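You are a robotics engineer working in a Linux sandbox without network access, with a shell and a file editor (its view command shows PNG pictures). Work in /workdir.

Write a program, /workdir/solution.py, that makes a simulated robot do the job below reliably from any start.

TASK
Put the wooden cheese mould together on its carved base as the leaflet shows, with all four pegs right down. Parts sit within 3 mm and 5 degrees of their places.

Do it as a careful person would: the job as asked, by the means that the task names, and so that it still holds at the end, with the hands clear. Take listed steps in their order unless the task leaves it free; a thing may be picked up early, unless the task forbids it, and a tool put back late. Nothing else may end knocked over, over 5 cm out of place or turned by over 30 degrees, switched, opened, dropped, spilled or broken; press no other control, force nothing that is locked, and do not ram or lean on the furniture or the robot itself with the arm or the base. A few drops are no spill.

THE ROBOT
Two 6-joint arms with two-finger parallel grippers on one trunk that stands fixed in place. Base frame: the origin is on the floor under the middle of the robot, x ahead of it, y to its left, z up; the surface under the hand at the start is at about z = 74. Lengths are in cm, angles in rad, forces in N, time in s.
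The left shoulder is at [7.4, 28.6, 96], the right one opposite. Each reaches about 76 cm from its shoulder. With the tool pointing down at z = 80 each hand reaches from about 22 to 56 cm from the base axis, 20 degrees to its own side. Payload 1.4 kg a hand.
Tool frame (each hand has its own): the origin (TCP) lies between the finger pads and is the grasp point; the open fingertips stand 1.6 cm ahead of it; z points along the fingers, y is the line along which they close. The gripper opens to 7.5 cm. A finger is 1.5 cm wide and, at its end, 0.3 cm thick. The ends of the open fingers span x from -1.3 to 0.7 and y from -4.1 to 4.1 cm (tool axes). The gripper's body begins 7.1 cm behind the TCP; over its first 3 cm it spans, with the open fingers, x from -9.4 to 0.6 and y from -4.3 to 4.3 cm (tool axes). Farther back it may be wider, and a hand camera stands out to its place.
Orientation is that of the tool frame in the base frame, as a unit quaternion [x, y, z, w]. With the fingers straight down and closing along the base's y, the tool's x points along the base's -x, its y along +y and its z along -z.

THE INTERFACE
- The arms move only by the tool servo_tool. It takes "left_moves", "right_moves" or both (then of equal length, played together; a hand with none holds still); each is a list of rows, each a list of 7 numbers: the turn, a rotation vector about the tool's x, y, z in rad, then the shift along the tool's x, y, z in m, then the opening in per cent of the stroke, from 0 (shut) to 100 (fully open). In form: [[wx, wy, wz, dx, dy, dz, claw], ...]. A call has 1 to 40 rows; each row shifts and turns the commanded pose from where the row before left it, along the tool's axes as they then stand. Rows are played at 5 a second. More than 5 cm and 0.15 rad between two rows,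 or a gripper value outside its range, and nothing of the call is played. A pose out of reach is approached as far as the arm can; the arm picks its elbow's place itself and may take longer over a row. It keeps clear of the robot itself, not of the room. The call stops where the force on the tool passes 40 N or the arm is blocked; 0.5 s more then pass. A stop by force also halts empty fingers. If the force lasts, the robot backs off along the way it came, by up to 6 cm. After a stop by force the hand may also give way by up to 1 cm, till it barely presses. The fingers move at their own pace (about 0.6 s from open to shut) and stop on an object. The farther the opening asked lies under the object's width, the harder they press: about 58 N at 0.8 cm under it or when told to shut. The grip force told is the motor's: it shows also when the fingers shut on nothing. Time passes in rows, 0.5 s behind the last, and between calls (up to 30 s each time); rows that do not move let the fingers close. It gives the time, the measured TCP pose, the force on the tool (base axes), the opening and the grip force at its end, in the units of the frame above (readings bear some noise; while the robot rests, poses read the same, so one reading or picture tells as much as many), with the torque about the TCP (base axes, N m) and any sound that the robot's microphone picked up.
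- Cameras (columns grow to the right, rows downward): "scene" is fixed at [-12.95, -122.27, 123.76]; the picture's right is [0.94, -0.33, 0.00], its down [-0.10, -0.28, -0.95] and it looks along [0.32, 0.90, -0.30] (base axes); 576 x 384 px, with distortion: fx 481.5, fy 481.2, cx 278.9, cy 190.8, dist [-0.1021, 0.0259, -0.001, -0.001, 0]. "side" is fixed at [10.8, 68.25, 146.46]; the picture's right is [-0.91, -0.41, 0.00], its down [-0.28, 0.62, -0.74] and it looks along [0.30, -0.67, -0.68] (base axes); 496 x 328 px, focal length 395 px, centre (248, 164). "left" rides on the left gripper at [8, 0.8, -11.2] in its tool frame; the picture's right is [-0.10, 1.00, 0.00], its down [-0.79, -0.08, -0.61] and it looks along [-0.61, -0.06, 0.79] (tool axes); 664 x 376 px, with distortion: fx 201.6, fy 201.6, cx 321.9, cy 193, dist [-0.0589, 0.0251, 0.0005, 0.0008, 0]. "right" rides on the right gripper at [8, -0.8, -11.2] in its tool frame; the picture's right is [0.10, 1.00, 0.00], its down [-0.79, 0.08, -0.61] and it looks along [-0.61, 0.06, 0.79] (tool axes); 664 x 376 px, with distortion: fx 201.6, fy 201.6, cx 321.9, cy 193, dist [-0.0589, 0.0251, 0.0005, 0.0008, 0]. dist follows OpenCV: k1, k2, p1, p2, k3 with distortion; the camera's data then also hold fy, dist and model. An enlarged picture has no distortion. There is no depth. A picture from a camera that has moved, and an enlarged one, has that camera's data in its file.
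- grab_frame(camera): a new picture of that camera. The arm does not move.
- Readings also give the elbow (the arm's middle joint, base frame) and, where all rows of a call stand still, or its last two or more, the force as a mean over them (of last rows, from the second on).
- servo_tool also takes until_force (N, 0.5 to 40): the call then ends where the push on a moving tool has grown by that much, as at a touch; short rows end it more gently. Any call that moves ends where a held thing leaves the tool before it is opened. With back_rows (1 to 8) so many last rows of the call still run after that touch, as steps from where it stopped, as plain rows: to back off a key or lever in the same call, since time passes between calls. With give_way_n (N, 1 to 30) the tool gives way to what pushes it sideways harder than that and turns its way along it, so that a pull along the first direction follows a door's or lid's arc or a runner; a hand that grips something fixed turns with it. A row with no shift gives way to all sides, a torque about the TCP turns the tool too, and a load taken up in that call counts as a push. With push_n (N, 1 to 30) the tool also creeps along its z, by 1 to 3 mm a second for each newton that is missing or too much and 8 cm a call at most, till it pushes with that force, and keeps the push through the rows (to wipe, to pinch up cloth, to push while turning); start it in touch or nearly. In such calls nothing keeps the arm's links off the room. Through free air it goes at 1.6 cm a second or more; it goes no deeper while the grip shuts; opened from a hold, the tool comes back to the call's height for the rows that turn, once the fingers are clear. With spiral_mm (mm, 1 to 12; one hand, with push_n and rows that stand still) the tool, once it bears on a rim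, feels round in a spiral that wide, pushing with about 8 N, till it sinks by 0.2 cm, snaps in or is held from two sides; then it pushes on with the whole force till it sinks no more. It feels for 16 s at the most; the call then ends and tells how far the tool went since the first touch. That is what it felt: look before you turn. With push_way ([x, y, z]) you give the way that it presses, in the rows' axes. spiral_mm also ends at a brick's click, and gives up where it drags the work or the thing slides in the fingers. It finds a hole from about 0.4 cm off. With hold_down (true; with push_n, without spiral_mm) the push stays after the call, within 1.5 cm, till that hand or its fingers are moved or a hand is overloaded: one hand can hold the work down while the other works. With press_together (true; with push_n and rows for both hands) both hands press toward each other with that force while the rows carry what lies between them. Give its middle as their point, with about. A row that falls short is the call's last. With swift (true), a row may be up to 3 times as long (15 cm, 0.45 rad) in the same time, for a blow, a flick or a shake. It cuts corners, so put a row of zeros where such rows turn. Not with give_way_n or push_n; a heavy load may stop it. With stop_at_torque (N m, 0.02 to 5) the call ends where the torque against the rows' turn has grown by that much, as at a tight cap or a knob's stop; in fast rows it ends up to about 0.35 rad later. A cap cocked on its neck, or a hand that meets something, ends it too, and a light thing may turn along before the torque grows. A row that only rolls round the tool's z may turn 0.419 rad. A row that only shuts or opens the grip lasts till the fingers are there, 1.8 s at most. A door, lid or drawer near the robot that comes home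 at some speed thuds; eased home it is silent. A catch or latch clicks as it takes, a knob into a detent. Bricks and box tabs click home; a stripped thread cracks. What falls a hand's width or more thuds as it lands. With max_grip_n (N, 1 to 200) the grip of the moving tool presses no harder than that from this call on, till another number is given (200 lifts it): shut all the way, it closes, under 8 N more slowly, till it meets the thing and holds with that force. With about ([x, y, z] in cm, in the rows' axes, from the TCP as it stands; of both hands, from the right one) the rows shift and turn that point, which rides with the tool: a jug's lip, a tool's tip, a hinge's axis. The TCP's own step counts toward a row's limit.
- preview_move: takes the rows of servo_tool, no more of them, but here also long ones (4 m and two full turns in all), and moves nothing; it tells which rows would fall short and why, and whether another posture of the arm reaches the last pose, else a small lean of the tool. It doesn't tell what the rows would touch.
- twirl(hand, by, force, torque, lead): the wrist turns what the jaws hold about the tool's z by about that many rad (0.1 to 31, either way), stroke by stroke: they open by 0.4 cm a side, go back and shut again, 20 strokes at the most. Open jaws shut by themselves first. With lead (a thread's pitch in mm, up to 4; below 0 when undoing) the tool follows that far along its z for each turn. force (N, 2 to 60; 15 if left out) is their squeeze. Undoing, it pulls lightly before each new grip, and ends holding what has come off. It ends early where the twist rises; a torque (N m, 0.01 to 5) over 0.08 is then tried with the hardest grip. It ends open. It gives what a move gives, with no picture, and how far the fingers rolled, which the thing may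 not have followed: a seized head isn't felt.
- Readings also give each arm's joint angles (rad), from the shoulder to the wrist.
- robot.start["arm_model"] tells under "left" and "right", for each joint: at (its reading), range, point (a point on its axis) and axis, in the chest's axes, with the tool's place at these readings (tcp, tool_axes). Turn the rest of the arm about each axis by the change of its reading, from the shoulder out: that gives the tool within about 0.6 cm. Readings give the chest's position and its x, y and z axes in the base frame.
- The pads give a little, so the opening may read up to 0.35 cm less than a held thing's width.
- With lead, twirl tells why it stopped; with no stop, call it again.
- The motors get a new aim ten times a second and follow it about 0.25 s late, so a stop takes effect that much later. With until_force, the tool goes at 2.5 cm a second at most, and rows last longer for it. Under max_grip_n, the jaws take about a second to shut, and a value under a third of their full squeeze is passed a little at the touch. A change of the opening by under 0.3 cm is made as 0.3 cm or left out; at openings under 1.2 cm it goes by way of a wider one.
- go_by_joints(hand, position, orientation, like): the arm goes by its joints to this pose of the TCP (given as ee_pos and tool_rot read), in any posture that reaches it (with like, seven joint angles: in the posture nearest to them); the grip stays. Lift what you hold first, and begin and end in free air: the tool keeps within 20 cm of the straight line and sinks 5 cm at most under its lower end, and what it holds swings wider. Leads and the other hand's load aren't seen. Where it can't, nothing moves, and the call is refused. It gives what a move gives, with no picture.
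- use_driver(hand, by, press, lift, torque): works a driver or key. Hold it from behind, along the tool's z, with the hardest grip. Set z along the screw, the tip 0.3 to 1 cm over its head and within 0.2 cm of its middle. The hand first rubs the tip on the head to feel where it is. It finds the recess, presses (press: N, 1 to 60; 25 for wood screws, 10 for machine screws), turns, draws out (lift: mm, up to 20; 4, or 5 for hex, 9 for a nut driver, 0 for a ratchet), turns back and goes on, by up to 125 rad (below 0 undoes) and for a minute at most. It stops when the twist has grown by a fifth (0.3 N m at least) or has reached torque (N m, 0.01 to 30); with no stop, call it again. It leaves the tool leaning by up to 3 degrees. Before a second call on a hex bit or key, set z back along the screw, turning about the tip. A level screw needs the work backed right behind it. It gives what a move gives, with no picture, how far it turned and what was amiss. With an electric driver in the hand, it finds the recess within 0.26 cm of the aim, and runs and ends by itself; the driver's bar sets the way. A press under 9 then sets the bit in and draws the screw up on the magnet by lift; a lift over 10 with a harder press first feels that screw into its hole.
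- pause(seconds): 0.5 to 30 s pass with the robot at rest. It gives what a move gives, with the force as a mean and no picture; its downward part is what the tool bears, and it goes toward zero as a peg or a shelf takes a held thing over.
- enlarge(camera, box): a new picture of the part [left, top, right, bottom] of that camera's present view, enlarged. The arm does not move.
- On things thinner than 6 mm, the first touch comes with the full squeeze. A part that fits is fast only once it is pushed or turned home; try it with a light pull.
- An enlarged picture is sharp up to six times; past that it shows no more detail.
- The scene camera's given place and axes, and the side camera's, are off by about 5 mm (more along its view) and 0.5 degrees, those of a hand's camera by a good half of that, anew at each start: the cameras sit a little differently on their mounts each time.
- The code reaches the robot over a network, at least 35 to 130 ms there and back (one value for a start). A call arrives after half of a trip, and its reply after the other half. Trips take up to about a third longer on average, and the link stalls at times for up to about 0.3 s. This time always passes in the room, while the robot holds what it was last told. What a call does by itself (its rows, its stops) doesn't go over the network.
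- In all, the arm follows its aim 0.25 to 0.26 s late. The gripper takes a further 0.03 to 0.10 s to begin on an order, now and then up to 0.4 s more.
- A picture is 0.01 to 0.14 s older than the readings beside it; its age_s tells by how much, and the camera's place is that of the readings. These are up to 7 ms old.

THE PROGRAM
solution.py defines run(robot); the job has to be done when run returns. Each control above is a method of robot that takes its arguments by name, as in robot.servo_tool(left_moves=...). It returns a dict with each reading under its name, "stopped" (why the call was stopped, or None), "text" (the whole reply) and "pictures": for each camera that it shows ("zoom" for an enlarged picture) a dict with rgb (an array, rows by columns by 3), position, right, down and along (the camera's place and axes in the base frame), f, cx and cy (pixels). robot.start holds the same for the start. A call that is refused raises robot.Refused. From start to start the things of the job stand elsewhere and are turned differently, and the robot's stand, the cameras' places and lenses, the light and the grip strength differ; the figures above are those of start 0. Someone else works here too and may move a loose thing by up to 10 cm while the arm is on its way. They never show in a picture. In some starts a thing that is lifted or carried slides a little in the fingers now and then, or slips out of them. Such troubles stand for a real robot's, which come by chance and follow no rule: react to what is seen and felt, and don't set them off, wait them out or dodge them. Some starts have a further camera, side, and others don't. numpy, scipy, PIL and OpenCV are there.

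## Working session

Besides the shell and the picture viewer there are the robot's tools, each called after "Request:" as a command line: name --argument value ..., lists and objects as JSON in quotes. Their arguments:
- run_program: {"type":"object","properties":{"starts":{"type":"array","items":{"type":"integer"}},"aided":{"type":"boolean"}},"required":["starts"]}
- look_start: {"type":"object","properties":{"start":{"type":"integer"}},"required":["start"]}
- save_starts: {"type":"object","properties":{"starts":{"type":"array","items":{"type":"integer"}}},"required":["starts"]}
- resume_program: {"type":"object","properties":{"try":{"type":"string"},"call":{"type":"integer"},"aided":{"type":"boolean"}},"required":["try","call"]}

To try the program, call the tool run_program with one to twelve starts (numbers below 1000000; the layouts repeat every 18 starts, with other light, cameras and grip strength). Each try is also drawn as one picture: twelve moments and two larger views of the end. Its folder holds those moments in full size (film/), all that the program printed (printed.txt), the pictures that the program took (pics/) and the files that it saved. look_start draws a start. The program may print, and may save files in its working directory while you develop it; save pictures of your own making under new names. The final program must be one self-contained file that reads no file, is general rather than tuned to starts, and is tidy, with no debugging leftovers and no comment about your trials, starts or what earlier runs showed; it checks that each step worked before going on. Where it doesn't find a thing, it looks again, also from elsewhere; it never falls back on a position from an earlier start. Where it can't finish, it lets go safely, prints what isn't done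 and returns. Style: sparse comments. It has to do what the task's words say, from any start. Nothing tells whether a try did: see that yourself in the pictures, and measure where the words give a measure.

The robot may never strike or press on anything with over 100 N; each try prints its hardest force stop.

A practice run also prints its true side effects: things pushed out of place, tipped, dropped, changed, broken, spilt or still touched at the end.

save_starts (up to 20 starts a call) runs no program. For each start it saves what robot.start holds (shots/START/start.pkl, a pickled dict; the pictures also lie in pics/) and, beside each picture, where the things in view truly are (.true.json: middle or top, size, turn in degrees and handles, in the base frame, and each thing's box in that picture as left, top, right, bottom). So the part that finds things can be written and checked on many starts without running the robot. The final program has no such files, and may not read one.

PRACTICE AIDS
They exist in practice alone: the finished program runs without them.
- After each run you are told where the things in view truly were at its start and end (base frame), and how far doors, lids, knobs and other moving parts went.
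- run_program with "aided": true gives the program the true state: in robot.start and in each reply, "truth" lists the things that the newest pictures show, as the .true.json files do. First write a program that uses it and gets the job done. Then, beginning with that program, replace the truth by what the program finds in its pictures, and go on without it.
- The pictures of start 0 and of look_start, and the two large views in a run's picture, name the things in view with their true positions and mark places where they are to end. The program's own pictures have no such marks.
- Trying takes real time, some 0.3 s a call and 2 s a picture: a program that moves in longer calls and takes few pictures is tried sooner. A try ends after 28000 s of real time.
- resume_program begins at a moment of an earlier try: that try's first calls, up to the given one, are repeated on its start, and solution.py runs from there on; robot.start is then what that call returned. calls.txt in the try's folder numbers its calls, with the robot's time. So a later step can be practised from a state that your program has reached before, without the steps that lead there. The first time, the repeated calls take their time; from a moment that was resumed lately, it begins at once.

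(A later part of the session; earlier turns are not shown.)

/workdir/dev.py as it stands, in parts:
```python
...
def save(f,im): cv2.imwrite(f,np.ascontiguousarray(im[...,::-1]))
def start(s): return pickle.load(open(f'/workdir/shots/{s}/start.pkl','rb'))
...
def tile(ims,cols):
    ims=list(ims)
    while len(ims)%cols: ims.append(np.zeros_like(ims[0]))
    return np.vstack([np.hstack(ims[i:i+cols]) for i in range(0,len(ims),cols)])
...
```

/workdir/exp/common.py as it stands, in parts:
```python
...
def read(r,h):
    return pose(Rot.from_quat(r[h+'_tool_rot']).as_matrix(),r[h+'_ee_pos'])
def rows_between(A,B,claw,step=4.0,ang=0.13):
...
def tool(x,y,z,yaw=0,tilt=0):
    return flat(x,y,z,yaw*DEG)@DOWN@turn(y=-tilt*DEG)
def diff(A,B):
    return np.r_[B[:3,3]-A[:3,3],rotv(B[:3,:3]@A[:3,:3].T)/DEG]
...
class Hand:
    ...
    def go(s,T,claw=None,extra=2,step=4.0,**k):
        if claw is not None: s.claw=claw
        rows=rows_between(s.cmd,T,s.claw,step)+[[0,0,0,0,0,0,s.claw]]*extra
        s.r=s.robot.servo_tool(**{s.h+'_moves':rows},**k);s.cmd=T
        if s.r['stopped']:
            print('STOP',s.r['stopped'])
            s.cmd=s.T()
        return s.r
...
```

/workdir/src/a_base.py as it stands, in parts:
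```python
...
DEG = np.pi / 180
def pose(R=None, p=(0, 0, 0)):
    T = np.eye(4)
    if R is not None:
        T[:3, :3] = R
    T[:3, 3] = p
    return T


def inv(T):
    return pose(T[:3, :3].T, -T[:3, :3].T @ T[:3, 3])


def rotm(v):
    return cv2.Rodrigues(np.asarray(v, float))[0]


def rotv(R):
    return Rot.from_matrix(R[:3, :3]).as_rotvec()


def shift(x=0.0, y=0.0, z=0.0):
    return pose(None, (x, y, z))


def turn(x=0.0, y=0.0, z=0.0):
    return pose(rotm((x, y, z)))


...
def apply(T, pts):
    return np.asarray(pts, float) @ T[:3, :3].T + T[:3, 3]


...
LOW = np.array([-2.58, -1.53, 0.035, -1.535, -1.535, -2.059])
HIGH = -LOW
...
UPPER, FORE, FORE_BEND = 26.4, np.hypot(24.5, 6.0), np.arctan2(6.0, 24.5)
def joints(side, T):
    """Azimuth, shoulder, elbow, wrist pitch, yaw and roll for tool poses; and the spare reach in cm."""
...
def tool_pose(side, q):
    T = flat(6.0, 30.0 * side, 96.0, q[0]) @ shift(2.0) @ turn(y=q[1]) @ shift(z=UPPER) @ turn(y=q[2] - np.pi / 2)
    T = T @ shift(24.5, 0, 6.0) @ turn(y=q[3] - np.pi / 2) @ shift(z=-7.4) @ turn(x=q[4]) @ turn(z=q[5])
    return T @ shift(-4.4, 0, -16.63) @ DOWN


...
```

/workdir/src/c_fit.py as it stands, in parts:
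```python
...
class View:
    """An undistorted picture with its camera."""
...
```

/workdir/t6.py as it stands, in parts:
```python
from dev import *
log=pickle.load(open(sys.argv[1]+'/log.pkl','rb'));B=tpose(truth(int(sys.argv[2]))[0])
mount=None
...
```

```bash
cd /workdir; cat > exp/e6.py <<'EOF'
def run(robot):
    R=Hand(robot,'right');L=Hand(robot,'left')
    L.go(tool(25,35,97,0))
    T0=tool(44,-8,86,40,10);R.go(T0)
    rng=np.random.default_rng(0)
    band=np.array([.65,1.5,-1.3,1.1,.8,.8])*DEG
    def play(Ts):
        rows=[];P=R.cmd
        for Q in Ts:
            D=inv(P)@Q;rows.append([*map(float,rotv(D)),*map(float,D[:3,3]/100),100]);P=Q
        R.r=robot.servo_tool(right_moves=rows);R.cmd=P
        if R.r['stopped']: print(R.r['stopped'])
    def dith(T,amps):
        q=joints(-1,T)[0];play([T]+[tool_pose(-1,q+band*a) for a in amps]+[T])
    alt=lambda a:np.array(a)*(-1)**np.arange(len(a))
    S={'wait':np.zeros(12),'c1':alt(np.ones(12)),'c1.5':alt(np.ones(12)*1.5),'d2':alt(np.linspace(2,.3,12)),'d2long':alt(np.linspace(2,.3,24)),'d3':alt(np.linspace(2.8,.3,20)),
       'slow':np.repeat(alt(np.linspace(1.5,.3,8)),2)}
    for name,amps in S.items():
        E=[];Q=[];t0=R.r['t']
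        for k in range(8):
            T=shift(*rng.normal(0,.5,3))@T0@turn(*rng.normal(0,.02,3))
            dith(T,amps);E.append(diff(T,R.T()));Q.append((joints(-1,R.T())[0]-joints(-1,T)[0])/DEG)
        print(name,'%.1fs'%((R.r['t']-t0)/8),'mean',np.mean(E,0),'sd',np.std(E,0),'q mean',np.mean(Q,0),'sd',np.std(Q,0))
    for g in (1.0,2.0):
      for k in range(3):
        T=shift(*rng.normal(0,.5,3))@T0@turn(*rng.normal(0,.02,3));q=joints(-1,T)[0]
        play([T,T]);print('gain',g)
        for i in range(6):
            e=q-joints(-1,R.T())[0];print('  ',e/DEG,diff(T,R.T())[:3])
            push=np.clip(e*4*g,-abs(band)*.85,abs(band)*.85)
            play([tool_pose(-1,q+push)]*5+[T])
EOF
cat src/a_base.py exp/common.py exp/e6.py > solution.py
```

```text
(no output)
```

Request:
run_program --starts '[0]' --aided true

```text
start 0: the program crashed; ended at 160 s after 43 calls; force stops 0; side effects: none; picture: runs/009_start0/film.png
truly, at the start (base frame, cm): carved mould base middle [41.7, -7.4, 75.0], turned 173.0 degrees; tenon wall middle [23.1, 23.0, 77.0], turned -56.0 degrees; slotted wall middle [44.5, 29.7, 77.0], turned 178.0 degrees; tenon wall middle [30.8, -44.8, 77.0], turned -21.0 degrees; slotted wall middle [33.1, -26.1, 77.0], turned -121.0 degrees; mould peg middle [21.9, -0.7, 78.0], turned -89.0 degrees; mould peg middle [22.0, -4.7, 78.0], turned -89.0 degrees; mould peg middle [22.1, -8.7, 78.0], turned -89.0 degrees; mould peg middle [22.1, -12.7, 78.0], turned -89.0 degrees; peg block middle [22.0, -6.7, 75.6], turned -89.0 degrees; leaflet middle [67.3, -5.7, 87.3], turned -92.0 degrees
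truly, at the end (base frame, cm): carved mould base middle [41.7, -7.4, 75.0], turned 173.0 degrees; tenon wall middle [23.1, 23.0, 77.0], turned -56.0 degrees; slotted wall middle [44.5, 29.7, 77.0], turned 178.0 degrees; tenon wall middle [30.8, -44.8, 77.0], turned -21.0 degrees; slotted wall middle [33.1, -26.1, 77.0], turned -121.0 degrees; mould peg middle [21.9, -0.7, 78.0], turned -89.0 degrees; mould peg middle [22.0, -4.7, 78.0], turned -89.0 degrees; mould peg middle [22.1, -8.7, 78.0], turned -89.0 degrees; mould peg middle [22.1, -12.7, 78.0], turned -89.0 degrees; peg block middle [22.0, -6.7, 75.6], turned -89.0 degrees; leaflet middle [67.3, -5.7, 87.3], turned -92.0 degrees
wait 3.4s mean [-0.09 -0.08 -0.07 -0.16 -0.06 -0.04] sd [0.28 0.33 0.67 0.64 1.11 0.53] q mean [ 0.03 -0.22  0.55 -0.32 -0.17 -0.04] sd [0.34 1.24 0.73 0.56 0.54 0.49]
c1 3.4s mean [-0.13 -0.01 -0.11 -0.23  0.25 -0.08] sd [0.14 0.14 0.56 0.29 0.9  0.25] q mean [ 0.1   0.11  0.09  0.12 -0.1  -0.17] sd [0.2  0.83 0.2  0.26 0.29 0.24]
c1.5 3.4s mean [-0.16 -0.15 -0.13 -0.27  0.28 -0.05] sd [0.16 0.13 0.52 0.46 0.7  0.17] q mean [-0.03 -0.05  0.41  0.01 -0.09 -0.01] sd [0.05 0.77 0.29 0.17 0.15 0.16]
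d2 3.4s mean [-0.21 -0.07 -0.25 -0.34  0.61  0.2 ] sd [0.15 0.1  0.36 0.24 0.58 0.21] q mean [0.05 0.34 0.   0.36 0.04 0.14] sd [0.09 0.47 0.22 0.18 0.23 0.13]
d2long 5.8s mean [-0.2  -0.07 -0.   -0.35  0.39  0.16] sd [0.15 0.1  0.4  0.34 0.51 0.11] q mean [ 0.1   0.04 -0.05  0.53 -0.09  0.08] sd [0.08 0.45 0.2  0.1  0.19 0.15]
Traceback (most recent call last):
  File "solution.py", line 161, in run
    dith(T,amps);E.append(diff(T,R.T()));Q.append((joints(-1,R.T())[0]-joints(-1,T)[0])/DEG)
    ~~~~^^^^^^^^
  File "solution.py", line 153, in dith
    q=joints(-1,T)[0];play([T]+[tool_pose(-1,q+band*a) for a in amps]+[T])
                      ~~~~^^^^^^^^^^^^^^^^^^^^^^^^^^^^^^^^^^^^^^^^^^^^^^^^
  File "solution.py", line 150, in play
    R.r=robot.servo_tool(right_moves=rows);R.cmd=P
        ~~~~~~~~~~~~~~~~^^^^^^^^^^^^^^^^^^
Refused: row 3 steps farther than a row can; nothing moved
```

```bash
cd /workdir; head -30 $(ls -d runs/* | tail -1)/printed.txt
```

```text
wait 3.4s mean [-0.09 -0.08 -0.07 -0.16 -0.06 -0.04] sd [0.28 0.33 0.67 0.64 1.11 0.53] q mean [ 0.03 -0.22  0.55 -0.32 -0.17 -0.04] sd [0.34 1.24 0.73 0.56 0.54 0.49]
c1 3.4s mean [-0.13 -0.01 -0.11 -0.23  0.25 -0.08] sd [0.14 0.14 0.56 0.29 0.9  0.25] q mean [ 0.1   0.11  0.09  0.12 -0.1  -0.17] sd [0.2  0.83 0.2  0.26 0.29 0.24]
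c1.5 3.4s mean [-0.16 -0.15 -0.13 -0.27  0.28 -0.05] sd [0.16 0.13 0.52 0.46 0.7  0.17] q mean [-0.03 -0.05  0.41  0.01 -0.09 -0.01] sd [0.05 0.77 0.29 0.17 0.15 0.16]
d2 3.4s mean [-0.21 -0.07 -0.25 -0.34  0.61  0.2 ] sd [0.15 0.1  0.36 0.24 0.58 0.21] q mean [0.05 0.34 0.   0.36 0.04 0.14] sd [0.09 0.47 0.22 0.18 0.23 0.13]
d2long 5.8s mean [-0.2  -0.07 -0.   -0.35  0.39  0.16] sd [0.15 0.1  0.4  0.34 0.51 0.11] q mean [ 0.1   0.04 -0.05  0.53 -0.09  0.08] sd [0.08 0.45 0.2  0.1  0.19 0.15]
Traceback (most recent call last):
  File "solution.py", line 161, in run
    dith(T,amps);E.append(diff(T,R.T()));Q.append((joints(-1,R.T())[0]-joints(-1,T)[0])/DEG)
    ~~~~^^^^^^^^
  File "solution.py", line 153, in dith
    q=joints(-1,T)[0];play([T]+[tool_pose(-1,q+band*a) for a in amps]+[T])
                      ~~~~^^^^^^^^^^^^^^^^^^^^^^^^^^^^^^^^^^^^^^^^^^^^^^^^
  File "solution.py", line 150, in play
    R.r=robot.servo_tool(right_moves=rows);R.cmd=P
        ~~~~~~~~~~~~~~~~^^^^^^^^^^^^^^^^^^
Refused: row 3 steps farther than a row can; nothing moved
```

```bash
cd /workdir; cat > exp/e7.py <<'EOF'
def run(robot):
    R=Hand(robot,'right');L=Hand(robot,'left')
    L.go(tool(25,35,97,0))
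    T0=tool(44,-8,88,40,10);R.go(T0)
    rng=np.random.default_rng(0)
    band=np.array([.65,1.5,1.3,1.1,.8,.8])*DEG
    def play(Ts):
        rows=[];P=R.cmd
        for Q in Ts:
            rows+=rows_between(P,Q,100,4.9,.149);P=Q
        R.r=robot.servo_tool(right_moves=rows);R.cmd=P
        if R.r['stopped']: print(R.r['stopped'])
    q0=joints(-1,T0)[0];out=[]
    def Q():
        a=np.delete(R.r['right_joint angles'],2);return np.array([a[0],a[1],a[2],a[3],np.pi/2-a[4],-a[5]])
    print(Q()-joints(-1,R.T())[0])
    for n in (1,2,6):
        for k in range(70):
            q=Q();a=rng.uniform(0,1.9 if n==1 else 1.4,6)*band*np.where(rng.random(6)<.5+np.clip((q0-q)*10,-.5,.5),1,-1)
            play([tool_pose(-1,q+a)]*n+[tool_pose(-1,q)])
            out.append((n,a,Q()-q,R.T()))
    pickle.dump(out,open('log.pkl','wb'))
EOF
cat src/a_base.py exp/common.py exp/e7.py > solution.py
cat > t7.py <<'EOF'
from dev import *
o=pickle.load(open(sys.argv[1]+'/log.pkl','rb'))
ims=[]
for n in sorted({x[0] for x in o}):
    for j in range(6):
        im=np.full((280,280,3),255,np.uint8)
        for g in np.arange(-3,3.1,1): cv2.line(im,(int(140+g*45),0),(int(140+g*45),280),(210,210,210))
        for g in np.arange(-1.5,1.6,.5): cv2.line(im,(0,int(140-g*90)),(280,int(140-g*90)),(210,210,210))
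        for m,a,d,T in o:
            if m==n: cv2.circle(im,(int(140+a[j]/DEG*45),int(140-d[j]/DEG*90)),2,(200,0,0),-1)
        cv2.putText(im,f'n{n} j{j+1}',(5,15),0,.5,(0,0,0));cv2.rectangle(im,(0,0),(279,279),(0,0,0));ims.append(im)
save('v/a.png',tile(ims,6))
EOF
```

```text
(no output)
```

Request:
run_program --starts '[0]' --aided true

```text
start 0: the program ran to its end; ended at 301 s after 212 calls; force stops 0; side effects: none; picture: runs/010_start0/film.png
truly, at the start (base frame, cm): carved mould base middle [41.7, -7.4, 75.0], turned 173.0 degrees; tenon wall middle [23.1, 23.0, 77.0], turned -56.0 degrees; slotted wall middle [44.5, 29.7, 77.0], turned 178.0 degrees; tenon wall middle [30.8, -44.8, 77.0], turned -21.0 degrees; slotted wall middle [33.1, -26.1, 77.0], turned -121.0 degrees; mould peg middle [21.9, -0.7, 78.0], turned -89.0 degrees; mould peg middle [22.0, -4.7, 78.0], turned -89.0 degrees; mould peg middle [22.1, -8.7, 78.0], turned -89.0 degrees; mould peg middle [22.1, -12.7, 78.0], turned -89.0 degrees; peg block middle [22.0, -6.7, 75.6], turned -89.0 degrees; leaflet middle [67.3, -5.7, 87.3], turned -92.0 degrees
truly, at the end (base frame, cm): carved mould base middle [41.7, -7.4, 75.0], turned 173.0 degrees; tenon wall middle [23.1, 23.0, 77.0], turned -56.0 degrees; slotted wall middle [44.5, 29.7, 77.0], turned 178.0 degrees; tenon wall middle [30.8, -44.8, 77.0], turned -21.0 degrees; slotted wall middle [33.1, -26.1, 77.0], turned -121.0 degrees; mould peg middle [21.9, -0.7, 78.0], turned -89.0 degrees; mould peg middle [22.0, -4.7, 78.0], turned -89.0 degrees; mould peg middle [22.1, -8.7, 78.0], turned -89.0 degrees; mould peg middle [22.1, -12.7, 78.0], turned -89.0 degrees; peg block middle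 [22.0, -6.7, 75.6], turned -89.0 degrees; leaflet middle [67.3, -5.7, 87.3], turned -92.0 degrees
[-0.  0. -0.  0. -0.  0.]
```

```bash
cd /workdir; python3 t7.py $(ls -d runs/* | tail -1)
```

```text
(no output)
```

View /workdir/v/a.png

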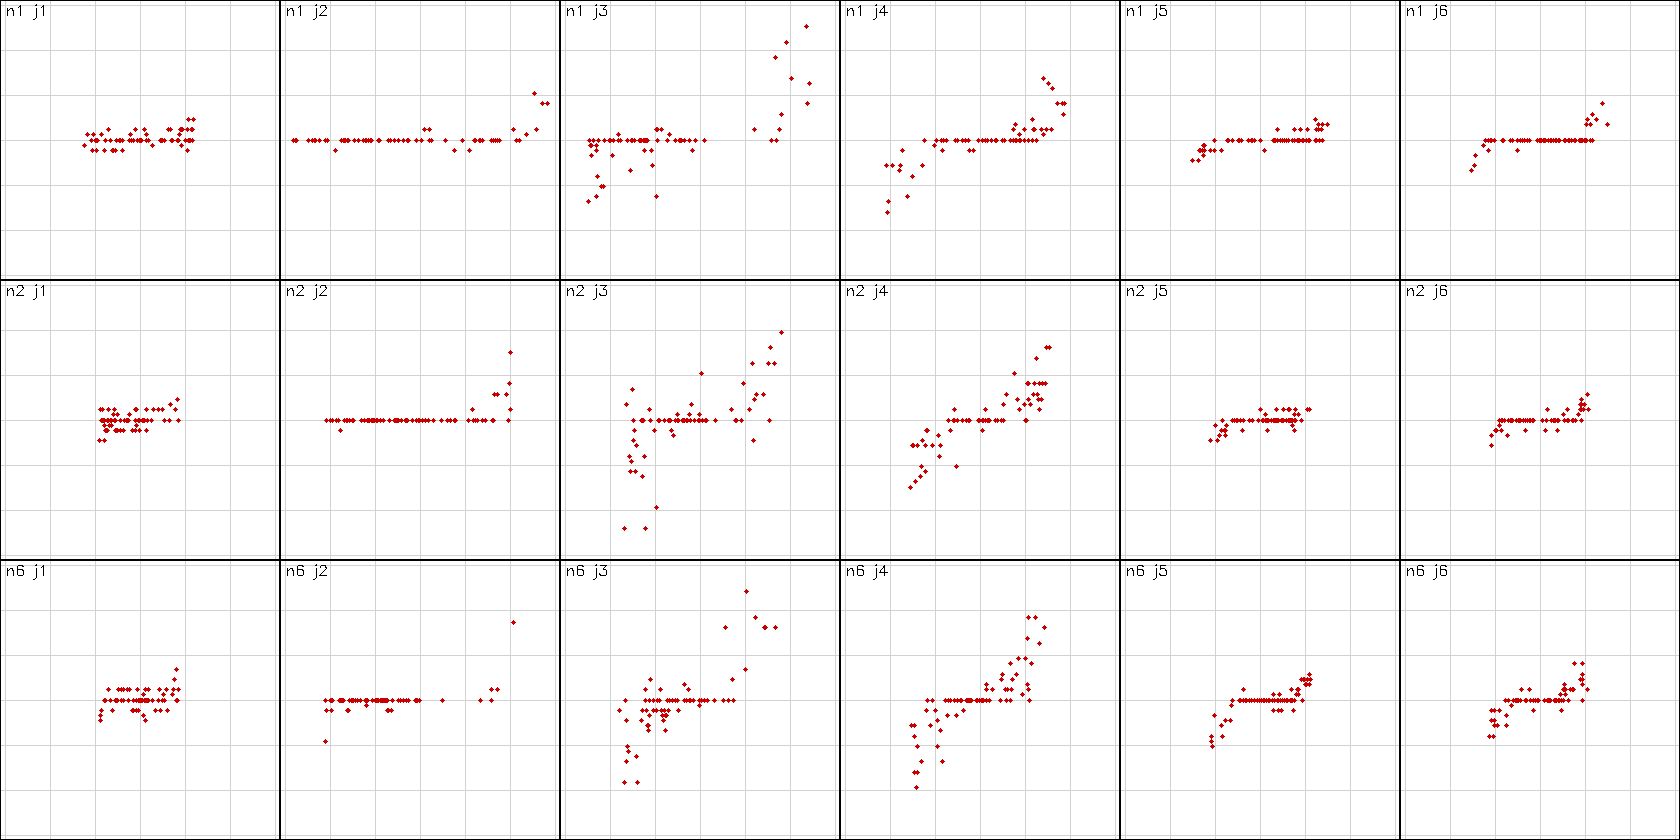

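```bash
cd /workdir; cat > src/d_arm.py <<'EOF'


# ---------------------------------------------------------------- one arm

class Trouble(Exception):
    """A step did not go as it should."""


class Dropped(Trouble):
    pass


FRICTION = np.array([0.7, 1.8, 1.15, 0.8, 0.8, 0.85]) * DEG
JUMP = np.array([0.2, 0.45, 0.5, 0.2, 0.15, 0.2]) * DEG


def between(A, B, t):
    return pose(A[:3, :3] @ rotm(rotv(inv(A) @ B) * t), A[:3, 3] + t * (B[:3, 3] - A[:3, 3]))


def offset(A, B):
    """Shift and turn from A to B, in world axes."""
    return np.r_[B[:3, 3] - A[:3, 3], rotv(B[:3, :3] @ A[:3, :3].T)]


def moved(T, d):
    return pose(rotm(d[3:]) @ T[:3, :3], T[:3, 3] + d[:3])


class Arm:
    """Poses given to it are true ones; `error` (in axes that swing with the arm) leads there from the readings."""

    def __init__(self, robot, name):
        self.robot, self.name, self.side = robot, name, 1 if name == 'left' else -1
        self.take(robot.start)
        self.command = self.read
        self.lens = View(robot.start['pictures'][name])
        self.mount = inv(self.read) @ self.lens.C
        self.camera_as_read = self.mount.copy()
        self.error = np.zeros(6)
        self.claw = 100.0
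        self.stick = np.tile(FRICTION, (2, 1))
        self.held = self.grip = None

    def take(self, reply):
        self.read = pose(Rot.from_quat(reply[self.name + '_tool_rot']).as_matrix(), reply[self.name + '_ee_pos'])
        self.gap = reply[self.name + '_finger_gap']
        self.force = np.array(reply[self.name + '_force'])

    def swing(self, T):
        R = rotm((0, 0, np.arctan2(T[1, 3] - 30 * self.side, T[0, 3] - 6)))
        return np.kron(np.eye(2), R)

    @property
    def T(self):
        return moved(self.read, self.swing(self.read) @ self.error)

    def correct(self, T):
        self.error = self.swing(self.read).T @ offset(self.read, T)

    def angles(self, T):
        """The joint readings at which the tool truly is at T."""
        return joints(self.side, moved(T, -self.swing(self.read if np.linalg.norm(T[:3, 3] - self.read[:3, 3]) < 3 else T) @ self.error))[0]

    @property
    def q(self):
        return joints(self.side, self.read)[0]

    def play(self, qs, **options):
        rows, poses, last = [], [], self.command
        for q in qs:
            goal = tool_pose(self.side, np.clip(q, LOW + (0, 0, FORE_BEND, 0, 0, 0), HIGH))
            d = offset(last, goal)
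            n = int(max(np.linalg.norm(d[:3]) / 4.8, np.linalg.norm(d[3:]) / 0.145)) + 1
            for T in [between(last, goal, k / n) for k in range(1, n + 1)]:
                step = inv(last) @ T
                rows.append([*map(float, rotv(step)), *map(float, step[:3, 3] / 100), float(self.claw)])
                poses.append(last := T)
        for i in range(0, len(rows), 40):
            reply = self.robot.servo_tool(**{self.name + '_moves': rows[i:i + 40]}, **options)
            self.take(reply)
            self.command = poses[i:i + 40][-1]
            note('reply', self, reply)
            if reply['stopped']:
                self.command = self.read
            if self.held and self.gap < 0.9:
                raise Dropped(f'the {self.held.name} slipped out of the {self.name} hand')
            if reply['stopped']:
                raise Trouble(reply['stopped'])

    def follow(self, qs, hold=2):
        """Plays joint angles, each ahead by the friction that holds its joint back."""
        qs = np.array(qs)
        lead, leads = np.zeros(6), []
        for step in np.diff(qs, axis=0, prepend=[self.q]):
            lead = np.clip(lead + 2.5 * step, -0.75 * self.stick[0], 0.75 * self.stick[1])
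            leads.append(lead)
        self.play([*(qs + leads), *[qs[-1] + lead] * hold, qs[-1]])

    def stretch(self, A, B, pace, swing=False):
        """Joint angles from pose A to B, eased in and out: straight, or by the joints and never lower."""
        qa, qb = self.angles(A), self.angles(B)
        size = max(np.linalg.norm(B[:3, 3] - A[:3, 3]) / pace, np.abs(qb - qa).max() / 0.11 if swing else 0,
                   np.linalg.norm(rotv(inv(A) @ B)) / 0.11)
        t = np.arange(1, (n := int(1.25 * size) + 1) + 1) / n
        t = 0.5 * t + 0.25 * (1 - np.cos(np.pi * t))
        if not swing:
            return [self.angles(between(A, B, s)) for s in t]
        za, zb = tool_pose(self.side, qa)[2, 3], tool_pose(self.side, qb)[2, 3]
        path = [tool_pose(self.side, qa + s * (qb - qa)) for s in t]
        return [joints(self.side, shift(z=max(0, za + s * (zb - za) - T[2, 3])) @ T)[0] for s, T in zip(t, path)]

    def slide(self, *goals, pace=1.5):
        poses = [self.T, *goals]
        self.follow([q for A, B in zip(poses, poses[1:]) for q in self.stretch(A, B, pace)])

    def settle(self, goal, point=(0, 0, 0), tol=(0.1, 0.1, 0.2, 0.02, 0.02, 0.02), tries=8):
        """Nudges the joints over their friction till the tool's `point` is within tol (world axes) of goal's."""
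        tol = np.asarray(tol, float)
        for _ in range(tries):
            q, here = self.q, self.T @ shift(*point)
            miss = offset(here, goal @ shift(*point))
            note('settle', self, miss)
            if (np.abs(miss) < tol).all():
                return True
            at = tool_pose(self.side, q) @ shift(*point)
            J = np.array([offset(at, tool_pose(self.side, q + d) @ shift(*point)) for d in np.eye(6) * 1e-3]).T * 1e3 / tol[:, None]
            best = None
            for moving in MOVING:
                A = J * moving
                dq = np.linalg.solve(A.T @ A + np.eye(6) * 0.02 / JUMP ** 2 * 0.1, A.T @ (miss / tol))
                cost = ((A @ dq - miss / tol) ** 2).sum() + 0.5 * ((A * (0.6 * JUMP + 0.25 * np.abs(dq))) ** 2).sum() * 0.3
                if best is None or cost < best[0]:
                    best = cost, dq
            self.nudge(best[1])
        return (np.abs(offset(self.T @ shift(*point), goal @ shift(*point))) < tol).all()

    def nudge(self, dq):
        q, way, moving = self.q, (dq > 0).astype(int), np.abs(dq) > 0.04 * DEG
        stick = self.stick[way, range(6)]
        self.play([q + moving * (np.sign(dq) * stick + 0.8 * dq)] * 3 + [q + 0.8 * dq])
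        got = (self.q - q) * np.sign(dq)
        lack = np.where(got < 0.05 * DEG, 0.12 * FRICTION, 0.4 * (np.abs(dq) - got))
        self.stick[way, range(6)] = np.clip(stick + moving * np.clip(lack, -0.15 * FRICTION, 0.15 * FRICTION), 0.3 * FRICTION, 3 * FRICTION)
        note('nudge', self, dq, got)

    def set_claw(self, width, **options):
        self.claw = float(np.clip(width / 7.5 * 100, 0, 100))
        self.play([joints(self.side, self.command)[0]] * 3, **options)

    def picture(self, pts=None):
        """A picture from the hand's camera; enlarged round pts (world) if given."""
        if pts is None:
            view = View(self.robot.grab_frame(camera=self.name)['pictures'][self.name])
        else:
            X = apply(inv(self.T @ self.mount), pts)
            X[:, 2] = np.maximum(X[:, 2], np.maximum(0.5 * np.hypot(X[:, 0], X[:, 1]), 1))
            uv = cv2.projectPoints(X, np.zeros(3), np.zeros(3), self.lens.K, self.lens.dist)[0][:, 0]
            lo, hi = np.clip(uv.min(0), 0, self.lens.size - 60), np.clip(uv.max(0), 60, self.lens.size)
            frame = [int(v) for v in (*lo, *np.maximum(hi, lo + 40))]
            view = View(self.robot.enlarge(camera=self.name, box=frame)['pictures']['zoom'])
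        self.read = view.C @ inv(self.camera_as_read)
        return view


MOVING = np.array([[k >> j & 1 for j in range(6)] for k in range(1, 64)], float)
EOF
cat > exp/e8.py <<'EOF'
def note(kind,*a):
    if kind=='settle': print('   miss',a[1][:3],a[1][3:]/DEG)
    if kind=='nudge': print('      dq',a[1]/DEG,'got',a[2]/DEG)
def run(robot):
    L=Arm(robot,'left');R=Arm(robot,'right')
    L.follow(L.stretch(L.T,tool(25,40,97,0),4,True))
    T0=tool(44,-8,88,40,10);R.follow(R.stretch(R.T,T0,4,True))
    rng=np.random.default_rng(0)
    for k in range(12):
        T=shift(*rng.normal(0,2,3))@T0@turn(*rng.normal(0,.03,3))
        R.slide(T);t=time.time()
        ok=R.settle(T,(0,0,5),(.04,.04,.15,.015,.015,.015),12)
        print(k,ok,R.stick/FRICTION)
EOF
cat src/a_base.py src/b_shapes.py src/c_fit.py src/d_arm.py exp/common.py exp/e8.py > solution.py
```

```text
(no output)
```

Request:
run_program --starts '[0,5]' --aided true

```text
start 0: the program ran to its end; ended at 125 s after 80 calls; force stops 0; side effects: none; picture: runs/011_start0/film.png
truly, at the start (base frame, cm): carved mould base middle [41.7, -7.4, 75.0], turned 173.0 degrees; tenon wall middle [23.1, 23.0, 77.0], turned -56.0 degrees; slotted wall middle [44.5, 29.7, 77.0], turned 178.0 degrees; tenon wall middle [30.8, -44.8, 77.0], turned -21.0 degrees; slotted wall middle [33.1, -26.1, 77.0], turned -121.0 degrees; mould peg middle [21.9, -0.7, 78.0], turned -89.0 degrees; mould peg middle [22.0, -4.7, 78.0], turned -89.0 degrees; mould peg middle [22.1, -8.7, 78.0], turned -89.0 degrees; mould peg middle [22.1, -12.7, 78.0], turned -89.0 degrees; peg block middle [22.0, -6.7, 75.6], turned -89.0 degrees; leaflet middle [67.3, -5.7, 87.3], turned -92.0 degrees
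truly, at the end (base frame, cm): carved mould base middle [41.7, -7.4, 75.0], turned 173.0 degrees; tenon wall middle [23.1, 23.0, 77.0], turned -56.0 degrees; slotted wall middle [44.5, 29.7, 77.0], turned 178.0 degrees; tenon wall middle [30.8, -44.8, 77.0], turned -21.0 degrees; slotted wall middle [33.1, -26.1, 77.0], turned -121.0 degrees; mould peg middle [21.9, -0.7, 78.0], turned -89.0 degrees; mould peg middle [22.0, -4.7, 78.0], turned -89.0 degrees; mould peg middle [22.1, -8.7, 78.0], turned -89.0 degrees; mould peg middle [22.1, -12.7, 78.0], turned -89.0 degrees; leaflet middle [67.3, -5.7, 87.3], turned -92.0 degrees; peg block middle [22.0, -6.7, 75.6], turned -89.0 degrees
.    0.27  0.14  0.  ]
   miss [ 0.05  0.07 -0.02] [ 0.15  0.02 -0.05]
      dq [ 0.    0.    0.   -0.16  0.08  0.  ] got [-0.   -0.    0.    0.18  0.09  0.  ]
   miss [ 0.01  0.04 -0.01] [ 0.01  0.08 -0.06]
9 True [[1.   1.12 1.   0.89 0.94 1.  ]
 [1.   0.92 1.   0.99 1.29 0.79]]
   miss [ 0.16  0.01 -0.08] [0.14 0.19 0.14]
      dq [ 0.    0.    0.   -0.28 -0.13  0.17] got [ 0.   -0.    0.    0.39  0.18  0.05]
   miss [-0.03 -0.06 -0.12] [0.09 0.66 0.06]
      dq [ 0.    0.25  0.    0.   -0.1   0.  ] got [-0.    0.22 -0.    0.    0.31  0.  ]
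   miss [-0.03  0.07 -0.  ] [0.49 0.56 0.07]
      dq [0.   0.   0.   0.   0.22 0.  ] got [-0.   -0.    0.   -0.    0.35  0.  ]
   miss [ 0.01 -0.    0.01] [0.17 0.45 0.05]
10 True [[1.   1.12 1.   0.83 0.81 1.  ]
 [1.   0.93 1.   0.99 1.23 0.91]]
   miss [-0.14  0.18  0.01] [ 0.3   0.29 -0.01]
      dq [ 0.    0.    0.    0.06  0.56 -0.11] got [-0.    0.   -0.    0.58  0.54  0.  ]
   miss [ 0.12  0.11 -0.09] [ 0.02 -0.3  -0.07]
      dq [ 0.    0.    0.   -0.32  0.07 -0.09] got [-0.   -0.   -0.    0.53  0.31  0.1 ]
   miss [-0.2  -0.14 -0.3 ] [-0.68  0.29  0.06]
      dq [0.   0.35 0.   0.34 0.   0.24] got [ 0.    0.15 -0.    0.25 -0.    0.26]
   miss [-0.1  -0.02 -0.17] [-0.34  0.07 -0.2 ]
      dq [ 0.    0.21  0.    0.09  0.   -0.33] got [ 0.    0.19  0.    0.07 -0.    0.4 ]
   miss [0.22 0.09 0.22] [ 0.02 -0.68  0.16]
      dq [ 0.   -0.27  0.   -0.35  0.    0.33] got [-0.    0.19  0.    0.62 -0.    0.42]
   miss [0.12 0.14 0.34] [-0.04 -0.44 -0.19]
      dq [ 0.   -0.41  0.   -0.17  0.11 -0.23] got [ 0.    0.48 -0.    0.2   0.17  0.51]
   miss [ 0.02 -0.17 -0.1 ] [-0.61  0.07  0.15]
      dq [ 0.    0.    0.    0.14 -0.38  0.2 ] got [ 0.    0.   -0.    0.96  0.58  0.03]
   miss [ 0.17  0.15 -0.1 ] [ 0.23 -0.24  0.2 ]
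      dq [ 0.    0.    0.   -0.42  0.16  0.16] got [-0.   -0.    0.    0.27  0.15  0.05]
   miss [ 0.01  0.09 -0.31] [-0.14  0.11  0.21]
      dq [ 0.    0.38  0.   -0.26  0.19  0.  ] got [0.   0.29 0.   0.16 0.04 0.  ]
   miss [ 0.07  0.03 -0.03] [-0.06 -0.09  0.06]
      dq [ 0.    0.    0.   -0.15  0.    0.15] got [ 0.    0.   -0.   -0.06 -0.    0.07]
   miss [ 0.08 -0.   -0.04] [-0.05 -0.08 -0.05]
      dq [ 0.    0.    0.   -0.14 -0.12  0.  ] got [ 0.    0.   -0.   -0.03  0.23 -0.  ]
   miss [ 0.07  0.05 -0.03] [ 0.15 -0.01  0.07]
      dq [ 0.    0.    0.   -0.17  0.   -0.12] got [-0.   -0.    0.    0.06  0.    0.35]
11 False [[1.   1.12 1.   0.99 0.66 0.84]
 [1.   1.   1.   0.75 1.22 1.07]]

start 5: the program ran to its end; ended at 106 s after 67 calls; force stops 0; side effects: none; picture: runs/011_start5/film.png
truly, at the start (base frame, cm): carved mould base middle [51.1, -12.7, 75.0], turned 90.0 degrees; tenon wall middle [30.8, 13.5, 77.0], turned 45.0 degrees; slotted wall middle [45.2, 16.9, 77.0], turned -149.0 degrees; tenon wall middle [50.0, -28.6, 77.0], turned 1.0 degrees; slotted wall middle [49.0, -36.4, 77.0], turned 64.0 degrees; mould peg middle [26.2, -10.3, 78.0], turned -74.0 degrees; mould peg middle [27.2, -14.1, 78.0], turned -74.0 degrees; mould peg middle [28.3, -18.0, 78.0], turned -74.0 degrees; mould peg middle [29.4, -21.8, 78.0], turned -74.0 degrees; peg block middle [27.8, -16.0, 75.6], turned -74.0 degrees
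truly, at the end (base frame, cm): carved mould base middle [51.1, -12.7, 75.0], turned 90.0 degrees; tenon wall middle [30.8, 13.5, 77.0], turned 45.0 degrees; slotted wall middle [45.2, 16.9, 77.0], turned -149.0 degrees; tenon wall middle [50.0, -28.6, 77.0], turned 1.0 degrees; slotted wall middle [49.0, -36.4, 77.0], turned 64.0 degrees; mould peg middle [26.2, -10.3, 78.0], turned -74.0 degrees; mould peg middle [27.2, -14.1, 78.0], turned -74.0 degrees; mould peg middle [28.3, -18.0, 78.0], turned -74.0 degrees; mould peg middle [29.4, -21.8, 78.0], turned -74.0 degrees; peg block middle [27.8, -16.0, 75.6], turned -74.0 degrees; leaflet middle [72.9, 1.3, 87.3], turned -91.0 degrees
0.75 1.   1.08 0.96 1.07]]
   miss [-0.22 -0.05 -0.3 ] [-0.17  0.56  0.12]
      dq [0.   0.37 0.   0.26 0.17 0.  ] got [-0.   -0.02  0.    0.2   0.17  0.  ]
   miss [-0.13  0.01 -0.31] [-0.21  0.3   0.11]
      dq [0.   0.44 0.   0.   0.17 0.  ] got [ 0.    0.86 -0.    0.    0.15 -0.  ]
   miss [0.05 0.01 0.27] [ 0.04 -0.47  0.23]
      dq [ 0.   -0.27  0.    0.    0.    0.23] got [ 0.    0.13  0.   -0.   -0.    0.34]
   miss [0.02 0.04 0.23] [ 0.13 -0.3  -0.12]
      dq [ 0.   -0.24  0.    0.    0.   -0.3 ] got [ 0.    0.04 -0.    0.    0.    0.12]
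   miss [-0.01 -0.02  0.1 ] [-0.02 -0.24 -0.02]
7 True [[1.   1.5  1.   1.12 1.18 1.24]
 [1.   0.77 1.   1.11 0.97 1.02]]
   miss [ 0.05  0.13 -0.22] [ 0.18 -0.01  0.27]
      dq [ 0.    0.28  0.   -0.32  0.27  0.21] got [-0.    0.39 -0.   -0.17  0.19  0.1 ]
   miss [ 0.08  0.18 -0.01] [ 0.19 -0.37  0.24]
      dq [ 0.    0.    0.   -0.32  0.3   0.  ] got [-0.   -0.    0.    0.42  0.17  0.  ]
   miss [-0.06  0.05 -0.02] [-0.15 -0.12  0.2 ]
      dq [0.   0.   0.   0.   0.19 0.  ] got [-0.   -0.    0.   -0.    0.08 -0.  ]
   miss [-0.06  0.02 -0.02] [-0.3  -0.06  0.34]
      dq [0.   0.   0.   0.08 0.17 0.29] got [-0.    0.   -0.    0.2   0.29  0.17]
   miss [ 0.03 -0.01  0.01] [-0.43 -0.34  0.17]
8 True [[1.   1.5  1.   1.19 1.18 1.24]
 [1.   0.75 1.   1.05 1.06 1.13]]
   miss [ 0.    0.02 -0.12] [-0.11 -0.21 -0.19]
9 True [[1.   1.5  1.   1.19 1.18 1.24]
 [1.   0.75 1.   1.05 1.06 1.13]]
   miss [-0.09  0.11 -0.07] [-0.01  0.26  0.13]
      dq [0.   0.13 0.   0.   0.36 0.  ] got [-0.    0.06 -0.    0.    0.12 -0.  ]
   miss [-0.05  0.12 -0.03] [-0.08  0.1   0.27]
      dq [0.   0.   0.   0.   0.37 0.21] got [-0.   -0.    0.   -0.    0.47  0.05]
   miss [ 0.02 -0.   -0.07] [-0.52 -0.05  0.19]
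10 True [[1.   1.5  1.   1.19 1.18 1.24]
 [1.   0.76 1.   1.05 1.13 1.25]]
   miss [-0.11  0.04 -0.25] [ 0.01  0.42 -0.01]
      dq [ 0.    0.33  0.    0.    0.22 -0.08] got [-0.    0.2  -0.    0.    0.36  0.32]
   miss [-0.03 -0.04 -0.19] [-0.25  0.06  0.31]
      dq [0.   0.24 0.   0.   0.   0.25] got [0.   0.67 0.   0.   0.   0.24]
   miss [0.1  0.04 0.37] [ 0.1  -0.53  0.07]
      dq [ 0.   -0.48  0.    0.    0.    0.18] got [-0.    1.11  0.   -0.   -0.    0.16]
   miss [-0.15 -0.03 -0.49] [-0.4   0.53 -0.06]
      dq [ 0.    0.66  0.    0.    0.09 -0.15] got [-0.    0.73 -0.    0.    0.1   0.26]
   miss [-0.01 -0.01  0.03] [-0.17 -0.14  0.19]
11 True [[1.   1.36 1.   1.19 1.18 1.07]
 [1.   0.68 1.   1.05 1.06 1.26]]
```

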